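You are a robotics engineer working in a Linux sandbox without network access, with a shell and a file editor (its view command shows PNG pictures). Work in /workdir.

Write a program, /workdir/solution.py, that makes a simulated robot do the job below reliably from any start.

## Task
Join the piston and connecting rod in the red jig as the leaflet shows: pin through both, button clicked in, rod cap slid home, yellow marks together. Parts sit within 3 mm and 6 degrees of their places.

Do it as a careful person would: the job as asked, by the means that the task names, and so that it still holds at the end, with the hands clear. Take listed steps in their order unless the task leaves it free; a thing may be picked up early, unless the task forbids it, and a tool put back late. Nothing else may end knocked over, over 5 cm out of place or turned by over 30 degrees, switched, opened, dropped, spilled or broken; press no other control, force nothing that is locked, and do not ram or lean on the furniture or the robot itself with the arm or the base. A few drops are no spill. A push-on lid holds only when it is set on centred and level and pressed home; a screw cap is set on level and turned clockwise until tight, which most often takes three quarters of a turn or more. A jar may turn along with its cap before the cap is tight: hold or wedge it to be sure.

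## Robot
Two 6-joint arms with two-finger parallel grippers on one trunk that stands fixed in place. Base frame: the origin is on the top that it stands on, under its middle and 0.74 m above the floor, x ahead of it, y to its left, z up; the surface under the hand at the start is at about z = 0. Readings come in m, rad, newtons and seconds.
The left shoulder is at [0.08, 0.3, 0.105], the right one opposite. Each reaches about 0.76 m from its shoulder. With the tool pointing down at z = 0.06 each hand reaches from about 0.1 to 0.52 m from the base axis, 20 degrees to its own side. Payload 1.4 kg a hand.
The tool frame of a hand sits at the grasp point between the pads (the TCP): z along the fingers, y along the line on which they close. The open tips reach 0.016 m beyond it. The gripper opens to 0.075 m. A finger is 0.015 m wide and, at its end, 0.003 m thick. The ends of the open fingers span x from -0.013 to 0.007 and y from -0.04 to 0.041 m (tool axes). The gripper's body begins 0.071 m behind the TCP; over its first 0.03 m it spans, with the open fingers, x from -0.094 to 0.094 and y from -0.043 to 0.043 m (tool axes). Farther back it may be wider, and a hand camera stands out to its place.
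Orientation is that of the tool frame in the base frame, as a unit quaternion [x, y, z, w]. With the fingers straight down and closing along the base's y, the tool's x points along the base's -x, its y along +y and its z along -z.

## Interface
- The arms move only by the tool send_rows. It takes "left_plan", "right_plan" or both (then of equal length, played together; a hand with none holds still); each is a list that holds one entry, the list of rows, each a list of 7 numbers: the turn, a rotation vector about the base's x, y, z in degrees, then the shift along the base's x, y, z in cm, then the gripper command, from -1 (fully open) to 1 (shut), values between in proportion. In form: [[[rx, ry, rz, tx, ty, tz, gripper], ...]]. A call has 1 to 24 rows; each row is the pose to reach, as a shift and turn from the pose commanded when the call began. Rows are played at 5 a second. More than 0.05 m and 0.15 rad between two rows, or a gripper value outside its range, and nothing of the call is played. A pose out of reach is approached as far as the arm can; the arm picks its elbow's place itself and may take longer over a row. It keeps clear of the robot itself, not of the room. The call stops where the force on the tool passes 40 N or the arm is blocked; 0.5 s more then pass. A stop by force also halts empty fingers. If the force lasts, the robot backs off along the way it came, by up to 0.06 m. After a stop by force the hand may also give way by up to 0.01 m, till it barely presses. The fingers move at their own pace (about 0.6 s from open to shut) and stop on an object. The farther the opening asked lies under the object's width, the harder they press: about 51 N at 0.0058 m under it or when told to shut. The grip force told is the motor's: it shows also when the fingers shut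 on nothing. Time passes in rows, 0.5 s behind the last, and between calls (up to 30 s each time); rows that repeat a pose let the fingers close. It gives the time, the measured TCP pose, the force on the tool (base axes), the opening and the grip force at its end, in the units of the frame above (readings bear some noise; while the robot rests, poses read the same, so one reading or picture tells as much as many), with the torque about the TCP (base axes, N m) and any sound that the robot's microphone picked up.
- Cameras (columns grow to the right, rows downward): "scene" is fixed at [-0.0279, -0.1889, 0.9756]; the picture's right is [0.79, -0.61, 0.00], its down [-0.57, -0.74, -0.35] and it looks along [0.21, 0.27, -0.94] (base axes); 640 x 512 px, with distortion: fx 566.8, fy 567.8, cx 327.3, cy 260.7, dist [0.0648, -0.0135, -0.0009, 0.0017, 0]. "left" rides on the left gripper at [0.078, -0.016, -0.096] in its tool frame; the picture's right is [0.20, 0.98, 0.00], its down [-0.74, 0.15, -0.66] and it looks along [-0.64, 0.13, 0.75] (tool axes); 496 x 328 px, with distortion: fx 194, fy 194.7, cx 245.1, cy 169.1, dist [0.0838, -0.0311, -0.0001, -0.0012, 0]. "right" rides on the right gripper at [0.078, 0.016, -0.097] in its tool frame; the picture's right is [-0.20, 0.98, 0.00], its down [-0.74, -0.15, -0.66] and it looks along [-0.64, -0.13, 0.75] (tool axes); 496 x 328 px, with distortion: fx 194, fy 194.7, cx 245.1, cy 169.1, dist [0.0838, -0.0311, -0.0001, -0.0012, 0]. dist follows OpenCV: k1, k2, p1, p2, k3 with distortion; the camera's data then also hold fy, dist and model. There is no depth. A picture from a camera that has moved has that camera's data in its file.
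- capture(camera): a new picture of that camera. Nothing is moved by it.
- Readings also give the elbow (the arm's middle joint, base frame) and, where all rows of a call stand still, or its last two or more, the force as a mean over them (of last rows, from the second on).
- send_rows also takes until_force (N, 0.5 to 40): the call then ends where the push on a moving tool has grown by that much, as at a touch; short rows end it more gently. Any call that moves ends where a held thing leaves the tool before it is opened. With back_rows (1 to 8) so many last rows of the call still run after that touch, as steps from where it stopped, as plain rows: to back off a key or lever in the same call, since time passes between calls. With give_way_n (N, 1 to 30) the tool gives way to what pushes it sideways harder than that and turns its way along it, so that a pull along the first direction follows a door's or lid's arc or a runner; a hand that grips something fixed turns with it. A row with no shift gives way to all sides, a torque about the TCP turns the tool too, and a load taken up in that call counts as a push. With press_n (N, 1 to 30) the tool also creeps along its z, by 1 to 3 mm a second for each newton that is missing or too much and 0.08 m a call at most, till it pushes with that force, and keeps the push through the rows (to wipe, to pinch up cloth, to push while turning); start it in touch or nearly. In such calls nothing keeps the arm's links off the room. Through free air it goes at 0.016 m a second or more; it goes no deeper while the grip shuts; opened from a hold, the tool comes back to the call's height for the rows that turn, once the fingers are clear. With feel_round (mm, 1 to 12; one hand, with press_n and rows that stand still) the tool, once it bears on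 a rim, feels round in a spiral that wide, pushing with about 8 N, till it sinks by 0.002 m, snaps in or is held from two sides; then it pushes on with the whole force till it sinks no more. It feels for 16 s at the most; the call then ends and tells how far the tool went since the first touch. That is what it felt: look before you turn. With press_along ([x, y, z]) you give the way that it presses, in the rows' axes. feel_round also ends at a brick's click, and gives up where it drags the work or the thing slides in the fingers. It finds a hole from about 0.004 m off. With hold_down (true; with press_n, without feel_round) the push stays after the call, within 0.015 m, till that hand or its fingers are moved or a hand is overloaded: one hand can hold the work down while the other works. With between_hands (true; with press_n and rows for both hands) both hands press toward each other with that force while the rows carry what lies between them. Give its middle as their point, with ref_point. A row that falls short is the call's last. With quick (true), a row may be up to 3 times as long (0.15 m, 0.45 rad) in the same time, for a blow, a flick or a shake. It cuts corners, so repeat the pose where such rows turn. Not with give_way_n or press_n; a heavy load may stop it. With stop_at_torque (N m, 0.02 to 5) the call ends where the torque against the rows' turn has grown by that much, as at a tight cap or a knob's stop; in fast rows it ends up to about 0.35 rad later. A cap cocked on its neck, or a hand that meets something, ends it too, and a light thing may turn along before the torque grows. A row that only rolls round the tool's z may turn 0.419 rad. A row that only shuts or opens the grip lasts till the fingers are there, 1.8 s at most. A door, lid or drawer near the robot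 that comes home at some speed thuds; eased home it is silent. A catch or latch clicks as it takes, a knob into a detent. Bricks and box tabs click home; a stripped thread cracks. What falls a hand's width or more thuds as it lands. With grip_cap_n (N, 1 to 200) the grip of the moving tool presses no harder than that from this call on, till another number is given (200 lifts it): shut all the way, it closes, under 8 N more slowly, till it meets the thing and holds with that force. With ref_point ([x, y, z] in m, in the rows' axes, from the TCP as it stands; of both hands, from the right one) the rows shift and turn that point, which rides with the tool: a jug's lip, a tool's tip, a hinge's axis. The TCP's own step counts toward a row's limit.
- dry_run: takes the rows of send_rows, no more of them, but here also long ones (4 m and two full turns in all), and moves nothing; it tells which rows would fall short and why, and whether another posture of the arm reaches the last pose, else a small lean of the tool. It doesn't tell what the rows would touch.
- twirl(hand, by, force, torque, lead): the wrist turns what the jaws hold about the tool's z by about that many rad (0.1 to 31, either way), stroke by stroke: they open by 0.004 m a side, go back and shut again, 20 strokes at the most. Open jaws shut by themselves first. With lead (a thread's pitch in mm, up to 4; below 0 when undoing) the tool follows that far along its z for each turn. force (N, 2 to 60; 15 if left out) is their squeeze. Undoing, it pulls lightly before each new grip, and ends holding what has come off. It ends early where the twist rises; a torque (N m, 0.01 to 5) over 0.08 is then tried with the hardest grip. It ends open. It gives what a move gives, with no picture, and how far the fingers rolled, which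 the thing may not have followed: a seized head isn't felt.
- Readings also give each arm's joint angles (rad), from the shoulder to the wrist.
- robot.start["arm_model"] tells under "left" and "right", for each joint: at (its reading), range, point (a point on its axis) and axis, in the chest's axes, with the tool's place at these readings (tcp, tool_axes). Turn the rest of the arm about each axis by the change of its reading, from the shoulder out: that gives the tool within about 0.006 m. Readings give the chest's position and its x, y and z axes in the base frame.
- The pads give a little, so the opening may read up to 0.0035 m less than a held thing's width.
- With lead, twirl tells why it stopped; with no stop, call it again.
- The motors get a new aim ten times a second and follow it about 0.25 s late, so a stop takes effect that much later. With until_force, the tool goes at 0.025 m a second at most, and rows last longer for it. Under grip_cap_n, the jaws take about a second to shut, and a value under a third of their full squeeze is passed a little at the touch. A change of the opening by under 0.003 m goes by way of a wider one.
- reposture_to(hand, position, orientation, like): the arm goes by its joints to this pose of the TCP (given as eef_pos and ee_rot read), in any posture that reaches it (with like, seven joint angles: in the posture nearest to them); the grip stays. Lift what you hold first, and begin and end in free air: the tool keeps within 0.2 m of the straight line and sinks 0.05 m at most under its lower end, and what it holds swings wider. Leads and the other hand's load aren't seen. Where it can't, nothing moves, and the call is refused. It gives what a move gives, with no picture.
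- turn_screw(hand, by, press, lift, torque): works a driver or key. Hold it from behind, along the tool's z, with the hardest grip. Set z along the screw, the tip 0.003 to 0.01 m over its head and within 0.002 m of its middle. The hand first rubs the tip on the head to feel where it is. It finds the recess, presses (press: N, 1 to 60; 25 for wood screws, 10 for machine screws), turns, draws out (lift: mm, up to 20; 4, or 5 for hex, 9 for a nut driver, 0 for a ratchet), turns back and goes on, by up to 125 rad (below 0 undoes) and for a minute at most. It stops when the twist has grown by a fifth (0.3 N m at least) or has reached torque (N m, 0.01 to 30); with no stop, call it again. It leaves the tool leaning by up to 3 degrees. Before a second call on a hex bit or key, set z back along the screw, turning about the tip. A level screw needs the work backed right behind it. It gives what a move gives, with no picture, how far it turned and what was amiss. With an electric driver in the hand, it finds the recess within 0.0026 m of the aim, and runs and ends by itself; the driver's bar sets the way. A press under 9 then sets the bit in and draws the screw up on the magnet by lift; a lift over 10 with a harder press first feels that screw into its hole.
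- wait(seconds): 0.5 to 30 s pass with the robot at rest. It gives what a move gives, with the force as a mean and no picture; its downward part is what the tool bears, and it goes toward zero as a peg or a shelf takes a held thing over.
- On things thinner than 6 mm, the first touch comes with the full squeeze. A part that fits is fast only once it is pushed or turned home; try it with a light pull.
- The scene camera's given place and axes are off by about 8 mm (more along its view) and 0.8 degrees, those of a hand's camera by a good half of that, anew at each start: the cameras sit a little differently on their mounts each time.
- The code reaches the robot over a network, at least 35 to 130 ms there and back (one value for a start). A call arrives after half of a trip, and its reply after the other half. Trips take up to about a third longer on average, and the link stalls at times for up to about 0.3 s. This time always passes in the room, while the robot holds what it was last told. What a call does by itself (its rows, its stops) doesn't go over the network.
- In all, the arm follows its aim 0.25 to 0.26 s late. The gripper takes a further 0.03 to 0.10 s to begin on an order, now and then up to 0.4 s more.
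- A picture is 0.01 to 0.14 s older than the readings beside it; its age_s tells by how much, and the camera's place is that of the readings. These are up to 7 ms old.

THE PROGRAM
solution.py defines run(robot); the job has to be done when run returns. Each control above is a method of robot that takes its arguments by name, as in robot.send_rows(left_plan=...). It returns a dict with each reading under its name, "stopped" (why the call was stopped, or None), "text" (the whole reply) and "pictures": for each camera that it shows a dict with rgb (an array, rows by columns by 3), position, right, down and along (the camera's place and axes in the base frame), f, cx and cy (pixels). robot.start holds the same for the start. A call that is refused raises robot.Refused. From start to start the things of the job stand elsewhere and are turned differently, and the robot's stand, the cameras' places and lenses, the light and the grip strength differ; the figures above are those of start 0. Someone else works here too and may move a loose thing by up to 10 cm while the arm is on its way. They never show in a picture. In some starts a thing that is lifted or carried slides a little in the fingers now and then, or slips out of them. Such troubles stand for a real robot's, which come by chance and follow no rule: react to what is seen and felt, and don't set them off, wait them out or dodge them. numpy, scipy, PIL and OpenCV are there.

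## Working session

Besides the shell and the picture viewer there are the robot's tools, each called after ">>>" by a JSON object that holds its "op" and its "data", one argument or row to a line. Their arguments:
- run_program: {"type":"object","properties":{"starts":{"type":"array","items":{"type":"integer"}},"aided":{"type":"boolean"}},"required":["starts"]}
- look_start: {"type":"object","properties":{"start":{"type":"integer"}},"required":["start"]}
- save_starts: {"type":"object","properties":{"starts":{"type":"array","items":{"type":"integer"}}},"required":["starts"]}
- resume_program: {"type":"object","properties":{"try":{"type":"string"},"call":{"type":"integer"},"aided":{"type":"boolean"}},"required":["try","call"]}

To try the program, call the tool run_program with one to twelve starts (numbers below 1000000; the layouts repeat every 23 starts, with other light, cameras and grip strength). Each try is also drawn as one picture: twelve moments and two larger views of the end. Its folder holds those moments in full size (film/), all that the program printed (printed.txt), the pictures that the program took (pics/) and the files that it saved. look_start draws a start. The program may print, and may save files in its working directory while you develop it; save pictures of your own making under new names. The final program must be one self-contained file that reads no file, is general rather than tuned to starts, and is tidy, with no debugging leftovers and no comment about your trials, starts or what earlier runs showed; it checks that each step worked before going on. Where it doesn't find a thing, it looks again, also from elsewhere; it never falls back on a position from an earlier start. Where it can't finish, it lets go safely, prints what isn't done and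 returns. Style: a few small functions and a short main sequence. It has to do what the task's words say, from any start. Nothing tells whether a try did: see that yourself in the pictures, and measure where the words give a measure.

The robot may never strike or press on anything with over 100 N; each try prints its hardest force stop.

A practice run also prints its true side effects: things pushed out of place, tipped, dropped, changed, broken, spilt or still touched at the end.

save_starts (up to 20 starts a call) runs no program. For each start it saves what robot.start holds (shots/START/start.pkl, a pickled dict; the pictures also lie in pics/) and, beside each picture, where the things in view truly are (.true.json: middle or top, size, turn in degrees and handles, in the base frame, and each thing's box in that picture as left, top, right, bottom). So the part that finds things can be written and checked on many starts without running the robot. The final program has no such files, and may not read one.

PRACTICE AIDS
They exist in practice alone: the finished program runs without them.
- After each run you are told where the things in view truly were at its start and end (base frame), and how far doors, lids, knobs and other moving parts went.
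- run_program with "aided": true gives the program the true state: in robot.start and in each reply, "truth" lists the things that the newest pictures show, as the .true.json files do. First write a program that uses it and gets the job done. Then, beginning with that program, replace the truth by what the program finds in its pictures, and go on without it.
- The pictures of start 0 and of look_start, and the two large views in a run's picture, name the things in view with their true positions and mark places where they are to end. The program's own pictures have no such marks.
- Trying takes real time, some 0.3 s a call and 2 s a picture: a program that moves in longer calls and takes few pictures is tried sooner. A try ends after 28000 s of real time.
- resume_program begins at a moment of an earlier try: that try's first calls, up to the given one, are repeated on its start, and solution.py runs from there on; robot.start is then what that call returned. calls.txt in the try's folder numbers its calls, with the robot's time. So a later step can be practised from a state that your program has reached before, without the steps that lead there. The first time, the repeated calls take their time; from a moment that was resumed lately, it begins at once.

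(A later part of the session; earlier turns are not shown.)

```bash
cd /workdir/dev; cat p3_vision.py p4_kin.py p5_belief.py
```

```text
# ---------------------------------------------------------------- pictures

def ramp(value, low, high):
    return np.clip((value - low) / (high - low), 0, 1)


def sample(image, pixels):
    """Bilinear reading of an image at an (n, m, 2) array of pixels."""
    return cv2.remap(image, pixels.astype(np.float32), None, cv2.INTER_LINEAR, borderMode=cv2.BORDER_REPLICATE)


class View:
    """An undistorted picture, the pose of its camera and what is known to stand in its way."""

    def __init__(self, picture):
        self.focal = np.array([picture["f"], picture.get("fy", picture["f"])])
        self.centre = np.array([picture["cx"], picture["cy"]])
        self.size = np.array(picture["rgb"].shape[1::-1])
        K = np.array([[self.focal[0], 0, self.centre[0]], [0, self.focal[1], self.centre[1]], [0, 0, 1]])
        dist = np.asarray(picture.get("dist", np.zeros(5)), float)
        source = cv2.initUndistortRectifyMap(K, dist, None, K, tuple(self.size), cv2.CV_32FC2)[0]
        self.rgb = cv2.remap(picture["rgb"].astype(np.float32), source, None, cv2.INTER_CUBIC).clip(0, 255)
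        self.open = ((source > 1) & (source < self.size - 2)).all(axis=2).astype(np.uint8)
        axes = np.array([picture["right"], picture["down"], picture["along"]]).T
        self.T = pose(picture["position"], Rotation.from_matrix(axes).as_matrix())
        self.screens, self.held = [], None

    def project(self, points):
        local = carry(inv(self.T), points)
        return local[..., :2] / np.maximum(local[..., 2:], 0.005) * self.focal + self.centre

    def rays(self, pixels):
        flat = (np.asarray(pixels) - self.centre) / self.focal
        return unit(np.concatenate([flat, np.ones_like(flat[..., :1])], axis=-1) @ self.T[:3, :3].T)

    def ground(self, pixels, height):
        rays = self.rays(pixels)
        return self.T[:3, 3] + rays * (height - self.T[2, 3]) / np.minimum(rays[..., 2:], -0.01)

    def surface(self, pixels, height):
        """Where the rays of some pixels pass at a height over the bench, or over a plate or the jig's top."""
        points = self.ground(pixels, height)
        for shelf in (6 * MM, 40.3 * MM):
            above = self.ground(pixels, height + shelf)
            borne = distance(self.screens, above - (height + MM) * Z, MM) < 0
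            points[borne] = above[borne]
        return points

    def scale(self, point):
        """Pixels to the metre at a point."""
        return self.focal[0] / max((point - self.T[:3, 3]) @ self.T[:3, 2], 0.02)

    def cover(self, balls):
        for ball in balls[(balls[:, :3] - self.T[:3, 3]) @ self.T[:3, 2] > 0.05]:
            middle = self.project(ball[:3]).clip(-9999, 9999).astype(int)
            cv2.circle(self.open, middle.tolist(), int((ball[3] + 0.012) * self.scale(ball[:3])), 0, -1)

    def shows(self, points, itself=None):
        """Which points are in the picture and behind nothing that is known."""
        pixels = self.project(points).round()
        seen = ((pixels >= 0) & (pixels < self.size)).all(axis=1) & ((points - self.T[:3, 3]) @ self.T[:3, 2] > 0.02)
        seen[seen] = self.open[pixels[seen, 1].astype(int), pixels[seen, 0].astype(int)] > 0
        for shape, T in self.screens:
            if shape is not itself and seen.any():
                back = inv(T)
                seen[seen] = ~shape.hides(carry(back, self.T[:3, 3]), carry(back, points[seen]), 0.8 * MM)
        return seen

    def bench_colours(self):
        """Samples of the bare bench in front of the arms."""
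        grid = box(np.linspace(0.05, 0.45, 30), np.linspace(-0.5, 0.5, 75), [0])
        grid = np.vstack([grid[self.shows(grid)], grid[:1]])
        colours = sample(self.rgb, self.project(grid)[None])[0] + 1
        tint = np.log(colours[:, :2] / colours[:, 1:])
        return colours[(np.abs(tint - (0.12, 0.25)) < 0.22).all(axis=1) & (colours[:, 1] > 0.6 * np.median(colours[:, 1]))]

    def balance(self, bench):
        """Scales the colours by those of the bench and maps how much each pixel is like each paint."""
        self.colour = (self.rgb / bench).astype(np.float32)
        r, g, b = cv2.split(np.log(cv2.GaussianBlur(self.colour, (0, 0), 0.6) + 0.06))
        light, warm, yellow = (r + g + b) / 3, r - g, g - b
        red = ramp(warm, 0.3, 0.8) * ramp(yellow, 0.25, 0.05)
        blue = ramp(yellow, -0.4, -0.65) * ramp(warm, -0.15, -0.35)
        brass = ramp(yellow, 0.15, 0.5) * ramp(warm, 0.45, 0.3)
        dark = ramp(light, -0.3, -0.8) * (1 - np.maximum(np.maximum(red, blue), brass))
        steel = ramp(yellow, -0.05, -0.2) * (1 - np.maximum(red, blue))
        pale = ramp(light, -0.15, 0.15) * ramp(yellow, -0.03, -0.13)
        self.paints = np.stack([red, blue, brass, dark, steel, np.maximum(steel, dark), pale, np.zeros_like(red)])
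        self.black = ramp(light, -1.0, -1.6)
        return self


class Outline:
    """The edge points of a shape at pose T that a view shows."""

    def __init__(self, view, shape, T, most=400):
        eye = carry(inv(T), view.T[:3, 3])
        sight = unit(eye - shape.at)
        a, b = (np.einsum("ij,ij->i", sight, face) for face in (shape.face_a, shape.face_b))
        rim = (a > 0) != (b > 0)
        chosen = np.flatnonzero((rim | shape.sharp & (np.minimum(a, b) > 0.12))
                                & (np.abs(np.einsum("ij,ij->i", sight, shape.along)) < 0.93))
        chosen = chosen[np.linspace(0, len(chosen) - 1, min(len(chosen), int(1.5 * most))).astype(int)]
        chosen = chosen[~shape.hides(eye, shape.at[chosen])]
        self.whole = len(chosen)
        self.index = chosen = chosen[view.shows(carry(T, shape.at[chosen]), shape)]
        self.local, self.paint = shape.at[chosen], shape.paint[chosen]
        facing = np.where((a > b)[:, None], shape.face_a, shape.face_b)[chosen]
        mirrors_bench = (self.paint == STEEL) & (facing @ T[2, :3] < 0.3)
        self.gleams = mirrors_bench & rim[chosen]
        self.clear = np.where(self.gleams, 0.35, 1)
        self.bounds = (rim | shape.painted)[chosen] & (self.paint != PLAIN) & ~mirrors_bench
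        self.pixels = view.project(carry(T, self.local))
        along, out = (view.project(carry(T, self.local + 0.2 * MM * way[chosen])) - self.pixels
                      for way in (shape.along, shape.out))
        normal = unit(along) @ np.array([[0, 1], [-1, 0]])
        self.normal = normal * np.where(np.einsum("ij,ij->i", normal, out) < 0, -1, 1)[:, None]

    def share(self):
        return len(self.index) / max(self.whole, 1)

    def lit(self, black_inside, black_outside):
        """A face that mirrors the bench is not black, so the rim of a hole behind it is none of its edges."""
        return 1 - 0.9 * self.gleams * np.clip(2 * (black_inside - black_outside), 0, 1)

    def rate(self, view, pixels, span):
        """How well the outline suits the picture at each of a stack of placings, looking a span to either side."""
        inner, outer = pixels - span * self.normal, pixels + span * self.normal
        a, b = sample(view.colour, inner), sample(view.colour, outer)
        contrast = np.linalg.norm(a - b, axis=2) / ((a + b).mean(axis=2) / 2 + 0.25)
        merit = 0.5 * contrast ** 2 / (contrast ** 2 + 0.2 ** 2) * self.lit(sample(view.black, inner), sample(view.black, outer))
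        for paint in np.unique(self.paint[self.bounds]):
            rows = self.bounds & (self.paint == paint)
            merit[:, rows] += 0.5 * (sample(view.paints[paint], inner[:, rows]) - sample(view.paints[paint], outer[:, rows]))
        return (merit * sample(view.open, pixels)).sum(axis=1) / (0.7 * len(self.index) + 0.3 * self.whole)

    def match(self, view, reach):
        """Seeks the picture's edge along each normal; gives its offset in pixels and its strength."""
        offsets = np.arange(-reach - 2, reach + 2.1, 0.5)
        spots = self.pixels[:, None] + offsets[:, None] * self.normal[:, None]
        aside = 0.8 * (self.normal @ np.array([[0, 1], [-1, 0]]))[:, None]
        colours = sum(sample(view.colour, spots + k * aside) for k in (-1, 0, 1)) / 3
        slope = np.linalg.norm(colours[:, 4:-2] - colours[:, 2:-4], axis=2)
        before, here, after = slope[:, :-2], slope[:, 1:-1], slope[:, 2:]
        contrast = here / (colours[:, 4:-4].mean(axis=2) + 0.25)
        strength = contrast ** 2 / (contrast ** 2 + 0.07 ** 2) * ((here >= before) & (here > after))
        black = sample(view.black, spots).T
        strength *= self.lit(black[1:-7], black[7:-1]).T
        for paint in np.unique(self.paint[self.bounds]):
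            rows = self.bounds & (self.paint == paint)
            like = sample(view.paints[paint], spots[rows])
            strength[rows] *= 0.5 + 0.5 * np.clip(2 * (like[:, 1:-7] - like[:, 7:-1]), -0.7, 1)
        best = np.argmax(strength * np.exp(-(offsets[4:-4] / reach) ** 2), axis=1)
        before, here, after, strength = (v[np.arange(len(best)), best] for v in (before, here, after, strength))
        finer = 0.25 * (after - before) / np.maximum(2 * here - before - after, 1e-6)
        return offsets[4:-4][best] + finer.clip(-0.25, 0.25), strength

    def slopes(self, view, T):
        """How far each point moves along its normal for each of the six steps of moved(T, step)."""
        points = carry(T, self.local)
        local = carry(inv(view.T), points)
        pull = self.normal * view.focal / local[:, 2:]
        pull = np.c_[pull, -(pull * local[:, :2]).sum(axis=1) / local[:, 2]] @ view.T[:3, :3].T
        return np.c_[pull, np.cross(points - T[:3, 3], pull)]


def filled(view, shape, T):
    """How fully the faces of a shape at pose T show its coat, from 0 to 1; bright steel shows none in the hand's shade."""
    if not shape.coat or (shape is view.held and shape.coat[0] == STEEL):
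        return 1.0
    (paint, share), eye = shape.coat, carry(inv(T), view.T[:3, 3])
    sight = unit(eye - shape.skin)
    facing = np.einsum("ij,ij->i", sight, shape.skin_normal)
    mirrors_bench = (paint in (STEEL, METAL)) & ((2 * facing[:, None] * shape.skin_normal - sight) @ T[2, :3] < 0.3)
    points = shape.skin[(facing > 0.25) & ~mirrors_bench]
    points = carry(T, points[~shape.hides(eye, points)])
    points = points[view.shows(points, shape)]
    return min(sample(view.paints[paint], view.project(points)[None]).mean() / share, 1) if len(points) > 5 else 1.0


def marked(view, shape, T):
    """1 unless the side that is seen of a shape at pose T lacks the yellow mark, or has one that it should not."""
    sight = unit(carry(inv(T), view.T[:3, 3]) - shape.middle)
    if not shape.badge or abs(sight[2]) < 0.25:
        return 1.0
    points = carry(T, (box((-2, 2), (-2, 2), [0]) + shape.badge) * MM * np.sign((1, sight[2], sight[2])))
    yellow = sample(view.paints[BRASS], view.project(points)[None]).mean() > 0.2
    return 0.7 if view.shows(points, shape).all() and yellow != (sight[2] > 0) else 1.0


class Fit:
    """The pose of a shape, fitted to a view's edges from a start; doubt is the covariance of the guess."""

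    def __init__(self, view, shape, guess, doubt, start, reaches=(4, 3, 2, 1.5)):
        self.T, firm = start, np.linalg.inv(doubt + 1e-10 * np.eye(6))
        self.score = self.shown = self.merit = self.surprise = 0.0
        for reach in reaches:
            line = Outline(view, shape, self.T)
            if len(line.index) < 12:
                return
            (offset, strength), slopes = line.match(view, reach), line.slopes(view, self.T)
            miss = offset
            for scale in np.array([0.6, 0.4, 0.25, 0.25]) * reach:
                weights = strength / (1 + (miss / scale) ** 2) ** 2
                self.weight = slopes.T @ (slopes * weights[:, None])
                step = np.linalg.solve(self.weight + firm, slopes.T @ (weights * offset) + firm @ gap(self.T, guess))
                miss = offset - slopes @ step
            self.T = moved(self.T, step)
        self.score = np.average(strength * np.exp(-(miss / 0.8) ** 2), weights=line.clear) * filled(view, shape, self.T)
        self.shown = len(line.index) / line.whole
        step = gap(guess, self.T)
        self.pull, self.surprise = (self.weight + firm) @ step, step @ firm @ step
        self.merit = self.score * (0.5 + 0.5 * self.shown) - 0.002 * self.surprise


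def merit_of(fit):
    return fit.merit


def locate(view, shape, guess, doubt, tries=3):
    """The best fit near a guess; the wider the doubt, the more starts are tried."""
    line, starts = Outline(view, shape, guess, 120), [guess]
    if len(line.index) > 11:
        slopes = line.slopes(view, guess)
        wide = np.sqrt(np.einsum("ij,jk,ik", slopes, doubt, slopes) / len(slopes))
        if wide > 1.2:
            span = np.clip(wide / 4, 1.5, 6)
            steps = DICE.multivariate_normal(np.zeros(6), 1.5 * doubt, int(min(5000, 60 * wide ** 2)), check_valid="ignore")
            points = carry(guess, line.local)
            points = points + steps[:, None, :3] + np.cross(steps[:, None, 3:], points - guess[:3, 3])
            best = np.argsort(-line.rate(view, view.project(points), span))[:tries]
            starts += [moved(guess, step) for step in steps[best]]
    reaches = (4, 3, 2, 1.5) if len(starts) == 1 else (2 * span + 2, span + 2, 3, 2, 1.5)
    return max((Fit(view, shape, guess, doubt, start, reaches) for start in starts), key=merit_of)


def blobs(view, guise, near, radius, count):
    """Pixels within a radius of a place where a blob of the guise's paint and size stands out on the bench."""
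    grid = np.stack(np.meshgrid(*(np.arange(0, n, 2) for n in view.size)), axis=-1)
    points = view.surface(grid, guise.spot(guise.ways[0].rests[0])[2])
    far = np.linalg.norm(points - view.T[:3, 3], axis=2)
    inside = (np.linalg.norm(points[..., :2] - near[:2], axis=2) < radius) & (far < 0.003 * view.focal[0] + 0.3)
    if not inside.any():
        return []
    bare = np.ones(inside.shape, np.float32)
    bare[inside] = view.shows(view.ground(grid[inside], 0), guise.shape)
    bare = cv2.resize(cv2.erode(bare, np.ones((3, 3))), tuple(view.size))
    size = max(1.2, 0.3 * guise.size * view.focal[0] / np.median(far[inside]))
    paint = view.paints[guise.paint] * view.open * (0.35 + 0.65 * bare)
    strength = cv2.GaussianBlur(paint, (0, 0), size) - 0.7 * cv2.GaussianBlur(paint, (0, 0), 2.5 * size)
    peaks = (strength == cv2.dilate(strength, np.ones((5, 5)))) & (strength > 0.03)
    strength = cv2.dilate(strength * peaks, np.ones((2, 2)))[::2, ::2][inside]
    order = np.argsort(-strength)[:np.count_nonzero(strength)]
    return list(grid[inside][order[view.shows(points[inside][order], guise.shape)][:count]])


def resting_doubt(name, T, shift=6, yaw=8):
    doubt = spread((shift, shift, 0.3), (1, 1, yaw) if name in PARTS else (0.1, 0.1, yaw))
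    return doubt + (name == "piston") * spread(0.5, (18, 4, 4), T)


def seeds(view, guise, pixel, rests):
    """Resting poses that put a guise's blob on a pixel, the best first."""
    rated = []
    for rest in rests:
        spot = guise.spot(rest)
        T = moved(rest, view.surface([pixel], spot[2])[0] - spot)
        line = Outline(view, guise.shape, T, 100)
        if len(line.index) > max(11, 0.35 * line.whole):
            shifts = box(*[np.linspace(-1, 1, 9) * (0.35 * guise.size + 2 * MM)] * 2, [0])
            merits = line.rate(view, view.project(carry(T, line.local) + shifts[:, None]), guise_span(view, guise, T))
            rated.append((merits.max(), moved(T, shifts[merits.argmax()])))
    return [T for _, T in sorted(rated, key=lambda row: -row[0])]


def guise_span(view, guise, T):
    return np.clip(0.07 * guise.size * view.scale(T[:3, 3]), 1.5, 6)


def best_rest(view, name, guise, way, pixel, thorough):
    """The best fit of a thing that rests in a given way with its blob at a pixel, if there is any."""
    fits = []
    for T in seeds(view, guise, pixel, way.rests)[:5 if thorough or len(guise.ways) == 1 else 3]:
        doubt, span = resting_doubt(name, T) + swing(view.T[:3, 3], T, 1.5, 0.4), guise_span(view, guise, T)
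        fits.append(Fit(view, guise.shape, T, doubt, T, (2 * span + 2, span + 2, 3, 2, 1.5)))
        fits += [locate(view, guise.shape, T, doubt, 2)] if thorough else []
    for fit in sorted(fits, key=merit_of)[-1:]:
        fit.way, fit.merit = way, fit.merit * way.allowance * marked(view, guise.shape, fit.T)
        yield fit


def search(view, name, near, radius, count, guess=None):
    """Fits of a thing that rests near a place, for some blobs and each way to rest; more thorough round a guess."""
    fits = []
    for guise in KINDS[name].guises:
        pixels = blobs(view, guise, near, radius, count) + ([] if guess is None else [view.project(guise.spot(guess))])
        for pixel, way in itertools.product(pixels, guise.ways):
            fits += best_rest(view, name, guise, way, pixel, guess is not None)
        if any(fit.merit > KINDS[name].sure + 0.1 for fit in fits):
            break
    return sorted(fits, key=merit_of, reverse=True)


# ---------------------------------------------------------------- the arms' build

JOINTS = [0, 1, 3, 4, 5, 6]
LEAST = np.array([-2.583, -1.536, 0.45, -1.536, 0.035, -2.059])
MOST = np.array([3.019, 2.059, 3.054, 1.536, 3.107, 2.059])
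UPPER, FORE, FORE_LIFT, KNUCKLE = 0.264, 0.245, 0.060, 0.0741
TOOL = pose((0.166, 0, -0.044), [(0, 0, 1), (0, 1, 0), (-1, 0, 0)])


def links(side, q):
    """Poses of the six links and the tool for joint angles q; side is 1 for the left arm, -1 for the right."""
    q = np.moveaxis(q, -1, 0)
    steps = (turns(2, -side * q[0], (0.06, 0.3 * side, 0.105)), turns(1, q[1], (0.02, 0, 0)),
             turns(1, q[2] - np.pi / 2, (0, 0, UPPER)), turns(1, q[3], (FORE, 0, FORE_LIFT)),
             turns(2, side * (q[4] - np.pi / 2), (KNUCKLE, 0, 0)), turns(0, -side * q[5]), TOOL)
    return list(itertools.accumulate(steps, np.matmul))


def jacobian(side, q):
    frames = links(side, q)
    axes = np.array([sign * T[:3, k] for T, k, sign in zip(frames, (2, 1, 1, 1, 2, 0), (-side, 1, 1, 1, side, -side))])
    return np.vstack([np.cross(axes, [frames[6][:3, 3] - T[:3, 3] for T in frames[:6]]).T, axes.T])


def joints_for(side, tools):
    """Joint angles for a stack of tool poses; NaN where the arm is too short."""
    wrist = tools @ inv(TOOL)
    x, y, z = np.moveaxis(wrist[..., :3, 3] - (0.06, 0.3 * side, 0.105), -1, 0)
    bearing = np.arctan2(y, x)
    R = turns(2, -bearing) @ wrist
    pitch = np.pi / 2 - np.arctan2(R[..., 0, 0], -R[..., 2, 0])
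    out, up = np.hypot(x, y) - 0.02 - KNUCKLE * np.cos(pitch), z + KNUCKLE * np.sin(pitch)
    far, fore = np.hypot(out, up), np.hypot(FORE, FORE_LIFT)
    with np.errstate(invalid="ignore"):
        shoulder = np.arctan2(out, up) - np.arccos((UPPER ** 2 + far ** 2 - fore ** 2) / (2 * UPPER * far))
        elbow = np.arccos((far ** 2 - UPPER ** 2 - fore ** 2) / (2 * UPPER * fore)) + np.arctan2(FORE_LIFT, FORE)
    return np.stack([-side * bearing, shoulder, elbow, pitch - shoulder - elbow + np.pi / 2,
                     np.pi / 2 + side * np.arcsin(R[..., 1, 0].clip(-1, 1)),
                     side * np.arctan2(R[..., 1, 2], R[..., 1, 1])], axis=-1)


def beads(start, end, count):
    """A row of balls, each x, y, z and radius, from mm."""
    return np.linspace(start, end, count) * MM


LINK_BALLS = [beads((0, 0, -70, 45), (10, 0, 0, 48), 3),
              np.vstack([beads((0, 0, 40, 42), (0, 0, 190, 36), 5), beads((0, 0, 225, 48), (0, 0, 264, 50), 2)]),
              np.vstack([beads((25, 0, 30, 48), (60, 0, 60, 42), 2), beads((100, 0, 60, 32), (215, 0, 60, 32), 4)]),
              np.vstack([beads((0, 0, 0, 42), (40, 0, 45, 36), 2), beads((74, 0, 50, 38), (74, 0, 15, 38), 2)]),
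              beads((0, 0, 0, 40), (60, 0, 0, 36), 3)]


def finger_balls():
    rows = [beads((-48, 9, -44, 9), (-64, 10, -52, 9), 2), beads((-80, 12, -61, 11), (0, 15, -58, 14), 5)]
    for z in (15.7, 10, 4, -3, -11, -21, -33, -45):
        low, high, thick = finger_section(z)
        r = thick / 2
        rows.append(beads((low + r, r, min(z, 16 - r), r), (high - r, r, min(z, 16 - r), r), 3 + (z < 12)))
    return np.vstack(rows)


FINGER_BALLS = finger_balls()


def hand_balls(side, width):
    """The fingers, the gripper's body and the camera on its stalk, in the tool frame."""
    finger = FINGER_BALLS + (0, width / 2, 0, 0)
    body = [beads((-78, y, -86, 19), (-8, y, -86, 19), 4) for y in (-28, 0, 28)]
    camera = beads((-5, -3 * side, -118, 12), (60, -13 * side, -110, 12), 4), beads(*[(85, -17 * side, -104, 21)] * 2, 1)
    return np.vstack([finger, finger * (1, -1, 1, 1), *body, *camera])


# What the robot keeps free round each ball of a hand as it nears its own arm; the camera needs less.
BERTH = np.outer(np.where(hand_balls(1, 0)[:, 2] < -0.1, 4, 18), (0, 0, 0, MM))


def part_balls(name):
    points = KINDS[name].shape.at
    return np.pad(points[::len(points) // 50], ((0, 0), (0, 1)), constant_values=2 * MM)


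def place_balls(T, balls):
    """Balls that ride on a stack of poses."""
    centres = balls[:, :3] @ np.swapaxes(T[..., :3, :3], -1, -2) + T[..., None, :3, 3]
    return np.concatenate([centres, np.broadcast_to(balls[:, 3:], centres.shape[:-1] + (1,))], axis=-1)


def arm_balls(side, q, in_hand):
    frames = links(side, q)
    return np.concatenate([*map(place_balls, frames, LINK_BALLS), place_balls(frames[6], in_hand)], axis=-2)


# ---------------------------------------------------------------- belief

def nudged(value, step):
    return moved(value, step) if value.ndim == 2 else value + step


class Belief:
    """Kalman filter over named poses and vectors. A function of the means gives any pose that depends on them."""

    def __init__(self):
        self.mean, self.slots, self.cov = {}, {}, np.zeros((0, 0))

    def put(self, name, value, doubt, slopes=0):
        """Sets a value; slopes tell how it depends on what was believed before."""
        known = len(self.cov)
        slot = self.slots.setdefault(name, np.arange(known, known + len(doubt)))
        change = np.eye(max(known, slot[-1] + 1), known)
        change[slot] = slopes
        self.mean[name], self.cov = value, change @ self.cov @ change.T
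        self.cov[np.ix_(slot, slot)] += doubt

    def linearise(self, function):
        T, slopes = function(self.mean), np.zeros((6, len(self.cov)))
        for name, value in self.mean.items():
            def change(step):
                return gap(T, function({**self.mean, name: nudged(value, step * 1e-5)})) / 1e-5

            slot = self.slots[name]
            if np.abs(change(np.sqrt(np.arange(2, len(slot) + 2)))).max() > 1e-7:
                slopes[:, slot] = np.array([change(step) for step in np.eye(len(slot))]).T
        return T, slopes

    def derive(self, name, function, doubt):
        T, slopes = self.linearise(function)
        self.put(name, T, doubt, slopes)

    def loosen(self, name, doubt):
        self.cov[np.ix_(self.slots[name], self.slots[name])] += doubt

    def update(self, slopes, weight, pull, blur):
        """Takes in a measurement in information form, made no sharper than the covariance blur."""
        soften = np.linalg.inv(np.eye(6) + weight @ blur)
        weight, pull, cross = soften @ weight, soften @ pull, self.cov @ slopes.T
        gain = cross @ np.linalg.inv(np.eye(6) + weight @ slopes @ cross)
        step, self.cov = gain @ pull, self.cov - gain @ weight @ cross.T
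        self.cov = (self.cov + self.cov.T) / 2
        self.mean = {name: nudged(value, step[self.slots[name]]) for name, value in self.mean.items()}
```

```bash
cd /workdir/dev; cat p6_arm.py p7_cell.py
```

```text
# ---------------------------------------------------------------- one arm

class Setback(Exception):
    """A move or a step did not work out."""


STIFFNESS = np.array([80, 80, 80, 10, 10, 10.0])
FRICTION = np.array([7, 18, 20, 21, 16, 14]) * 1e-3
SUBSETS = np.array(list(itertools.product((0, 1), repeat=6)))[1:, None]

# How the true joints differ from their readings, as mean and doubt: a fixed offset, a sag under the hand's
# weight and some play for each, then the lean of the arm's foot.
FAULTS = np.array([(0, 0.017)] * 6 + [(0, 0), (0.025, 0.02), (0, 0.025), (0.12, 0.04), (0.11, 0.04), (0.05, 0.05)]
                  + [(-0.002, 0.002)] * 6 + [(0, 0.005)] * 2)
DRIFT = spread(1.2, 0.3)
FOLDED = np.array([0, -0.62, 1.78, 1.35, np.pi / 2, 0])


def reading(reply, name):
    return pose(reply[f"{name}_eef_pos"], Rotation.from_quat(reply[f"{name}_ee_rot"]).as_matrix())


def eased(count):
    return (1 - np.cos(np.linspace(0, np.pi, count + 1)[1:, None])) / 2


class Arm:
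    """Drives the soft joints of one arm: each is aimed past its goal by as much as friction holds it back."""

    def __init__(self, robot, name, belief, sounds):
        self.robot, self.belief, self.sounds = robot, belief, sounds
        self.name, self.side = name, 1 if name == "left" else -1
        self.opening, self.held, self.hold, self.weight = 0.075, None, None, 0.0
        self.finger_fits, self.tried = 0, []
        self.read(robot.start)
        self.mount = inv(links(self.side, self.q)[6]) @ View(robot.start["pictures"][name]).T
        self.aim, self.seen_at, self.heading = self.q.copy(), self.q.copy(), np.zeros(6)
        self.friction, self.bias, self.rest = FRICTION.copy(), np.zeros(6), FOLDED
        belief.put(name, FAULTS[:, 0], np.diag(FAULTS[:, 1] ** 2))
        belief.put(f"{name} drift", np.zeros(6), DRIFT)
        belief.put(f"{name} camera", self.mount, spread((3, 3, 7), 0.4, self.mount))

    def read(self, reply):
        """Takes the joints' readings, sharpened by the tool's pose, which is told in finer steps."""
        q, scale = np.array(reply[f"{self.name}_joint angles"])[JOINTS], np.array([6, 6, 6, 1, 1, 1])
        slopes = jacobian(self.side, q) * scale[:, None]
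        miss = gap(links(self.side, q)[6], reading(reply, self.name)) * scale
        self.q = q + np.linalg.solve(slopes.T @ slopes + np.eye(6), slopes.T @ miss)
        self.width = reply[f"{self.name}_gripper_width"]
        self.sounds += re.findall("snap|pop", str(reply.get("heard")))

    def kinship(self, q):
        """How much of the error that is left over at the last look still holds at q."""
        return np.exp(-np.sum((q - self.seen_at) ** 2) / (2 * 0.35 ** 2))

    def model(self, q):
        """The true pose of the tool at readings q, as a function of the belief."""
        slopes, kinship = jacobian(self.side, q), self.kinship(q)
        reach = -(slopes[:3] + np.cross(slopes[3:].T, -0.1 * links(self.side, q)[6][:3, 2]).T)[2]
        foot, terms = pose((0.06, 0.3 * self.side, 0)), np.array([np.ones(6), reach, self.heading])

        def tool(mean):
            faults = mean[self.name]
            T = links(self.side, q + (faults[:18].reshape(3, 6) * terms).sum(axis=0))[6]
            return moved(foot @ pose(turn=(*faults[18:], 0)) @ inv(foot) @ T, kinship * mean[f"{self.name} drift"])
        return tool

    def tool(self, q=None):
        return self.model(self.q if q is None else q)(self.belief.mean)

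    def age_drift(self):
        name, kinship = f"{self.name} drift", self.kinship(self.q)
        slopes = kinship * np.eye(len(self.belief.cov))[self.belief.slots[name]]
        self.belief.put(name, kinship * self.belief.mean[name], (1 - kinship ** 2) * DRIFT + 0.01 * DRIFT, slopes)
        self.seen_at = self.q.copy()

    def true(self, q):
        return q + self.belief.mean[self.name][:6]

    def readings(self, tools):
        """Roughly the readings for a stack of true tool poses."""
        return joints_for(self.side, tools) - self.belief.mean[self.name][:6]

    def joints(self, T):
        """The readings at which the tool truly has pose T."""
        q = joints_for(self.side, T)
        for _ in range(2):
            if np.isnan(q).any():
                raise Setback("out of reach")
            q = joints_for(self.side, T @ inv(self.tool(q)) @ links(self.side, q)[6])
        if not (slack(q) > 0.03):
            raise Setback("out of reach")
        return q

    def send(self, aims):
        """Plays the aims as rows, with more rows between them where they lie too far apart."""
        tools = [links(self.side, self.aim)[6]]
        for start, end in zip([self.aim, *aims], np.clip(aims, LEAST + 0.04, MOST - 0.04)):
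            step = gap(tools[-1], links(self.side, end)[6])
            count = 1 + int(max(np.linalg.norm(step[:3]) / 0.04, np.linalg.norm(step[3:]) / 0.125))
            tools += list(links(self.side, np.linspace(start, end, count + 1)[1:])[6])
        self.aim = end
        for k in range(0, len(tools) - 1, 24):
            steps = [gap(tools[k], T) for T in tools[k + 1:k + 25]]
            rows = [[*(step[3:] / DEG), *(100 * step[:3]), float(np.clip(1 - self.opening / 0.0375, -1, 1))] for step in steps]
            reply = self.robot.send_rows(**{f"{self.name}_plan": [rows]})
            self.read(reply)
            if reply["stopped"] or any("out of reach" in key for key in reply):
                self.tried += [self.q] * 2
                self.rest_aim()
                raise Setback(f"the {self.name} arm was held up: {reply['stopped'] or 'out of reach'}")

    def rest_aim(self):
        """After a stop it is open what the motors aim at, so they are told anew to stay where they are."""
        self.aim = self.q.copy()
        T = links(self.side, self.q)[6]
        with contextlib.suppress(self.robot.Refused):
            self.read(self.robot.reposture_to(hand=self.name, position=T[:3, 3].tolist(), like=np.insert(self.q, 2, 0).tolist(),
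                                              orientation=Rotation.from_matrix(T[:3, :3]).as_quat().tolist()))

    def load(self, q, force=0, point=None):
        """How far the aim must lie past q for the hand to carry its load and push with a force at a point."""
        slopes = lever(0 * Z if point is None else point - self.tool(q)[:3, 3]) @ jacobian(self.side, q)
        return slopes[:3].T @ (force + self.weight * Z) / STIFFNESS

    def follow(self, path, force=0, learn=False):
        """Moves along a path of readings; a slow move in free air teaches the joints' friction."""
        start, last, aim, aims = self.q, self.q, self.q + self.bias, []
        for q in path:
            going = np.abs(q - last) > 0.0015
            self.heading = np.where(going, np.sign(q - last), self.heading)
            last = np.where(going, q, last)
            aim = np.where(going, q + self.bias + self.friction * self.heading, aim)
            aims.append(aim + self.load(q, force))
        self.send(aims + aims[-1:])
        if learn:
            short = np.where(last != start, last - self.q, 0).clip(-0.012, 0.012)
            self.bias = np.clip(self.bias + 0.2 * short, -0.012, 0.012)
            self.friction = np.clip(self.friction + 0.2 * short * self.heading, 0.5 * FRICTION, 2 * FRICTION)

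    def sweep(self, postures):
        """Goes through postures on straight lines of the joints, easing into each."""
        path = [self.q]
        for q in postures:
            path += list(path[-1] + (q - path[-1]) * eased(3 + int(np.abs(q - path[-1]).max() / 0.085)))
        self.follow(path[1:])

    def glide(self, T, speed=0.04, force=None):
        """Goes to a pose on a straight line; a force, be it nil, is given for a move in touch with something."""
        start = self.tool()
        step = gap(start, T)
        count = 3 + int(max(np.linalg.norm(step[:3]) / (0.2 * speed), np.linalg.norm(step[3:]) / 0.06))
        path = [self.joints(moved(start, step * share)) for share in eased(count)]
        self.follow(path, 0 if force is None else force, force is None)

    def settle(self, T, point, within=0.8 * MM, length=0.03, force=None):
        """Nudges as few joints as will do until the tool has pose T, judged at a point; turns count by a length."""
        for _ in range(4):
            weigh = np.diag([1, 1, 0.5, length, length, length]) @ lever(point - self.tool()[:3, 3])
            miss, slopes = weigh @ gap(self.tool(), T), weigh @ jacobian(self.side, self.q) * SUBSETS
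            if np.linalg.norm(miss) < within:
                return
            steps = np.linalg.pinv(slopes) @ miss
            left = np.einsum("ijk,ik->ij", slopes, steps) - miss
            best = np.argmin((left ** 2).sum(axis=1) + 0.0025 ** 2 * (slopes ** 2).sum(axis=(1, 2)))
            self.follow(self.q + steps[best] * eased(4), 0 if force is None else force, force is None)

    def press(self, force, point):
        """Bears on what the hand touches at a point with a growing force, and eases off again."""
        push = self.load(self.q, force, point)
        push = push + self.friction * np.tanh(push / self.friction)
        self.send(self.q + self.bias + push * np.r_[np.linspace(0.2, 1, 7), 1, 1, 1][:, None])
        self.send(np.linspace(self.aim, self.q + self.bias, 4)[1:])

    def grip(self, opening):
        """Opens or shuts the fingers with the arm at ease."""
        self.opening, self.weight = opening, 0.0
        self.send([self.q + self.bias] * 5)


def slack(q):
    """How far the joints are from their ends."""
    return np.nan_to_num(np.minimum(q - LEAST, MOST - q).min(axis=-1), nan=-1)


# ---------------------------------------------------------------- the work cell: what is where, and what is in the way

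DOWN = pose(turn=np.diag([-1, 1, -1.0]))


class Cell:
    def __init__(self, robot):
        self.robot, self.belief, self.sounds = robot, Belief(), []
        self.arms = [Arm(robot, name, self.belief, self.sounds) for name in ("left", "right")]
        self.known, self.lost, self.seen, self.views, self.bench = [], [], set(), [], {}
        T = View(robot.start["pictures"]["scene"]).T
        self.belief.put("scene camera", T, spread((6, 6, 14), 0.7, T))

    def other(self, arm):
        return self.arms[arm is self.arms[0]]

    @staticmethod
    def busy(arm):
        return np.abs(arm.q - arm.rest).max() > 0.1

    def holder(self, name):
        return next((arm for arm in self.arms if arm.held == name), None)

    def model(self, name):
        """The pose of a thing in the base frame, as a function of the belief."""
        arm = self.holder(name)
        tool = arm.model(arm.q) if arm else lambda mean: FLAT
        return lambda mean: tool(mean) @ mean[name]

    def where(self, name):
        return self.model(name)(self.belief.mean)

    def forget(self, name):
        if name in self.known:
            self.known.remove(name)
            self.seen.discard(name)

    def bodies(self, without=()):
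        """Shapes and poses of the things that are known, and of what stands behind the jig."""
        bodies = [(KINDS[name].shape, self.where(name)) for name in self.known if name not in without]
        return bodies + [(FIXTURES, FLAT)] + [(BACKDROP, self.where("jig")) for _ in {"jig"} & set(self.known)]

    # ---- seeing

    def look(self, arm=None):
        """Takes a picture with a hand's camera or the scene camera and corrects the belief by it."""
        camera = arm.name if arm else "scene"
        view = View(self.robot.capture(camera=camera)["pictures"][camera])
        view.arm, view.fits, view.finds = arm, {}, {}
        if arm:
            arm.q = joints_for(arm.side, view.T @ inv(arm.mount))
            arm.age_drift()
            view.open[int(view.centre[1] + 0.28 * view.focal[1]):] = 0
        tool = arm.model(arm.q) if arm else lambda mean: FLAT
        view.eye = lambda mean: tool(mean) @ mean[f"{camera} camera"]
        self.frame(view)
        for other in self.arms:
            balls = arm_balls(other.side, other.true(other.q), hand_balls(other.side, other.width))
            view.cover(balls[:10] if other is arm else balls)
        samples = self.bench[camera] = self.bench.get(camera, [])[-9:] + [view.bench_colours()]
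        view.balance(np.median(np.vstack(samples + [view.rgb[view.size[1] // 4, ::50]]), axis=0))
        if arm and arm.finger_fits < 4 and arm.width > 0.074:
            self.fit_fingers(view, tool)
        for name in list(self.known):
            self.track(view, name)
        self.views = self.views[-15:] + [view]
        return view

    def frame(self, view):
        """Gives a view the pose and the screens that are believed now."""
        view.T = view.eye(self.belief.mean)
        view.fingers = [(fingers_shape(round(view.arm.width / MM), True), view.arm.tool())] if view.arm else []
        view.screens = self.bodies() + view.fingers
        view.held = KINDS[view.arm.held].shape if view.arm and view.arm.held else None

    def measure(self, view, shape, model, blur, doubt=0, tries=3):
        """Fits a shape where the belief puts it; gives the fit and the call that takes it in."""
        eye = view.T
        guess, slopes = self.belief.linearise(lambda mean: eye @ inv(view.eye(mean)) @ model(mean))
        blur = spread(blur, blur) + swing(eye[:3, 3], guess, 0, 0.05)
        fit = locate(view, shape, guess, slopes @ self.belief.cov @ slopes.T + blur + doubt, tries)

        def accept():
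            self.belief.update(slopes, fit.weight, fit.pull, blur)
            self.frame(view)
        return fit, accept

    def fit_fingers(self, view, tool):
        view.screens.pop()
        fit, accept = self.measure(view, fingers_shape(75, False), tool, 0.4)
        view.fits["fingers"] = fit
        if fit.score > 0.55:
            view.arm.finger_fits += 1
            accept()
        self.frame(view)

    def shifts(self, name):
        """How a thing may have shifted unseen, ever more widely, with the number of fits that it is worth."""
        T = self.belief.mean[name]
        if not self.holder(name):
            return [(resting_doubt(name, T, 4, 5), 3)] * (name in PARTS)
        slip = swing(PAD, T, (4, 0.4, 4), (1.5, 7, 1.5)) + spread(0, (0, 0, 6 * (name == "cap")), T)
        return [(slip, 3), (4 * slip, 10)]

    def track(self, view, name):
        """Corrects the belief by how a known thing looks in a view, allowing for a part having shifted."""
        kind, T, arm = KINDS[name], self.where(name), self.holder(name)
        line = Outline(view, kind.shape, T, 100)
        least = 0.2 if name in self.seen else 0.45
        if len(line.index) < max(15, least * line.whole) or kind.shape.radius * view.scale(T[:3, 3]) < 9:
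            return
        fit, accept = self.measure(view, kind.shape, self.model(name), kind.blur)
        frame, shifted = np.kron(np.eye(2), arm.tool()[:3, :3] if arm else np.eye(3)), 0
        for shift, tries in self.shifts(name):
            if fit.score < kind.sure + 0.15 or fit.surprise > 12:
                wider = self.measure(view, kind.shape, self.model(name), kind.blur, frame @ shift @ frame.T, tries)
                if wider[0].score > max(fit.score + 0.08 * (fit.surprise < 12) - 0.02, kind.sure + 0.05):
                    (fit, accept), shifted = wider, shift
        self.belief.loosen(name, shifted)
        view.fits[name] = fit
        if self.sees(view, name):
            self.seen.add(name)
            accept()

    def adopt(self, view, name, T, doubt):
        """Takes a thing to be about at T if the view bears it out."""
        self.belief.put(name, T, doubt)
        self.known.append(name)
        self.track(view, name)
        if not self.sees(view, name):
            self.forget(name)
        return name in self.known

    @staticmethod
    def sees(view, name):
        fit = view.fits.get(name)
        return bool(fit) and fit.score - 0.005 * fit.surprise * (name in PARTS) > min(KINDS[name].sure, 0.38)

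    # ---- keeping clear

    def floor(self):
        """The height under which something unknown may stand."""
        return 0.04 if "piston" in self.known else 0.07

    def clearance(self, balls, without=()):
        """The free distance around each of a stack of balls, up to 4 cm."""
        return distance(self.bodies(without), balls[..., :3], balls[..., 3] + 0.04) - balls[..., 3]

    def room(self, arm, q, width=None, without=(), floor=0.0):
        """The least free distance around an arm and what it holds, for each of a stack of postures."""
        in_hand = hand_balls(arm.side, arm.width if width is None else width)
        berth = place_balls(links(arm.side, arm.true(q))[6], in_hand + BERTH)
        if width is None and arm.held:
            in_hand = np.vstack([in_hand, place_balls(self.belief.mean[arm.held], part_balls(arm.held))])
        balls = arm_balls(arm.side, arm.true(q), in_hand)
        trunk, balls = balls[..., :8, :], balls[..., 4:, :]
        room = np.minimum(balls[..., 2] - balls[..., 3] - floor, self.clearance(balls, (arm.held, *without)))
        other = self.other(arm)
        other = arm_balls(other.side, other.rest, hand_balls(other.side, 0.075)[::3]) + (0, 0, 0, 0.022)
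        return np.minimum.reduce([room.min(axis=-1), apart(balls[..., 16:, :], trunk), apart(berth, trunk), apart(balls, other)])

    def way(self, arm, goal, lowness):
        """Postures that lead an arm to a goal, well clear of everything and, as far as asked, low."""
        def cost(vias):
            ends = [np.broadcast_to(q, (len(vias), 1, 6)) for q in (arm.q, goal)]
            corners = np.concatenate([ends[0], vias, ends[1]], axis=1)
            lengths = np.linalg.norm(np.diff(corners, axis=1) * (1, 1, 1, 0.5, 0.5, 0.3), axis=2)
            path = np.linspace(corners[:, :-1], corners[:, 1:], 12, axis=2)
            room = self.room(arm, path, floor=0.025 if arm.held else self.floor())
            burden = 8000 * np.maximum(0.03 - room, 0) ** 2 + 80 * (slack(path) < 0.02)
            burden += lowness * links(arm.side, path)[6][..., 2, 3] ** 2
            return (lengths * (1 + burden.mean(axis=2))).sum(axis=1), lengths.sum(axis=1)

        def better(vias):
            vias = np.clip(np.where(np.isnan(vias), best, vias), LEAST + 0.1, MOST - 0.1)
            return min([*zip(cost(vias)[0], vias), (least, best)], key=lambda row: row[0])

        best = np.linspace(arm.q, goal, 4)[1:3]
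        (least,), (length,) = cost(best[None])
        if least < 1.15 * length + 0.05:
            return [goal]
        lifts, tools = itertools.product((-0.03, 0, 0.03, 0.06), repeat=2), links(arm.side, best)[6]
        least, best = better(joints_for(arm.side, np.array([[*map(raised, tools, heights)] for heights in lifts])))
        for width in (0.5, 0.4, 0.3, 0.2, 0.15, 0.1, 0.06, 0.04):
            noise = DICE.normal(size=(24, 1, 6)) + DICE.normal(size=(24, 2, 6))
            least, best = better(best + width * noise * (0.7, 0.5, 0.5, 0.6, 0.4, 0.4))
        return [*best, goal]

    def travel(self, arm, goal):
        """Takes an arm to a posture; a part is carried low where there is room for that."""
        for lowness in np.array([100, 10, 0]) * bool(arm.held):
            corners = np.array([arm.q, *self.way(arm, goal, lowness)])
            room = self.room(arm, np.linspace(corners[:-1], corners[1:], 25, axis=1).reshape(-1, 6))
            if room.min() > min(room[0], room[-1], 0.008) - 0.004:
                return arm.sweep(corners[1:])
        raise Setback(f"no clear way for the {arm.name} arm")

    def use(self, arm):
        """Parks the other arm."""
        if self.busy(self.other(arm)):
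            self.travel(self.other(arm), self.other(arm).rest)
        return arm

    def choose_rests(self):
        """Picks for each arm a folded posture well away from the jig."""
        for arm in self.arms:
            postures = np.array([(turn, *FOLDED[1:]) for turn in np.linspace(-1.6, 1.6, 17)])
            tools = links(arm.side, postures)[6][:, :3, 3]
            away = np.minimum(np.linalg.norm((tools - carry(self.where("jig"), (0.07, 0, 0)))[:, :2], axis=1), 0.42)
            room = np.minimum(self.room(arm, postures), 0.04)
            arm.rest = postures[np.argmax(away + 12 * room - 0.03 * np.abs(postures[:, 0]))]

    def look_at(self, point, distance, arms=None, slant=0):
        """Brings a hand's camera to a fresh viewpoint of a point, slanted by about so many degrees, and looks."""
        options = []
        for arm, farther in itertools.product(arms or [arm for arm in self.arms if not arm.held], (0, 0.035, 0.08)):
            bearing = np.arctan2(point[1] - 0.3 * arm.side, point[0] - 0.06)
            leans = np.array(list(itertools.product((0, 12, 24, 36, 50), (-25, 0, 25), range(-90, 91, 30)))) * DEG
            tools = turns(2, bearing) @ turns(1, -leans[:, 0]) @ turns(0, leans[:, 1]) @ DOWN @ turns(2, leans[:, 2])
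            cameras = tools @ self.belief.mean[f"{arm.name} camera"]
            sights = cameras[:, :3, :3] @ unit((0, -0.42, 1))
            eyes = point - (distance + farther) * sights
            tools[:, :3, 3] = eyes - cameras[:, :3, 3]
            postures = arm.readings(tools)
            fit = slack(postures) > 0.1
            fit[fit] = self.room(arm, postures[fit], floor=self.floor()) > 0.02
            stale = sum(np.exp(-np.sum((eyes - view.T[:3, 3]) ** 2, axis=1) / 0.07 ** 2) for view in self.views[-8:])
            costs = 3 * np.abs(np.cos(slant * DEG) + sights[:, 2]) + stale + 8 * farther
            costs += 0.2 * np.linalg.norm(postures - arm.q, axis=1)
            for shape, T in self.bodies(PARTS):
                costs += 2 * shape.hides(carry(inv(T), point + 0.01 * Z), carry(inv(T), eyes))
            costs += 0.4 * self.busy(self.other(arm))
            options += [(costs[k], arm, postures[k]) for k in np.flatnonzero(fit)]
        for _, arm, q in sorted(options, key=lambda option: option[0])[:3]:
            with contextlib.suppress(Setback):
                self.travel(self.use(arm), q)
                return self.look(arm)
        return None

    def close_up(self, name, T, slant=0):
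        shape = KINDS[name].shape
        return self.look_at(carry(T, shape.middle), 0.17 + 0.5 * shape.radius, slant=slant)

    def inspect(self, name, slant=0):
        """Looks at a known thing from a fresh viewpoint; tells whether it is seen where it is believed."""
        view = self.close_up(name, self.where(name), slant)
        return bool(view) and self.sees(view, name)


def apart(balls, others):
    a, b = balls.astype(np.float32), np.swapaxes(others, -1, -2).astype(np.float32)
    squares = (a[..., :3] ** 2).sum(axis=-1)[..., None] + (b[..., :3, :] ** 2).sum(axis=-2)[..., None, :]
    return (np.sqrt(np.abs(squares - 2 * a[..., :3] @ b[..., :3, :])) - a[..., 3:] - b[..., 3:, :]).min(axis=(-1, -2))
```

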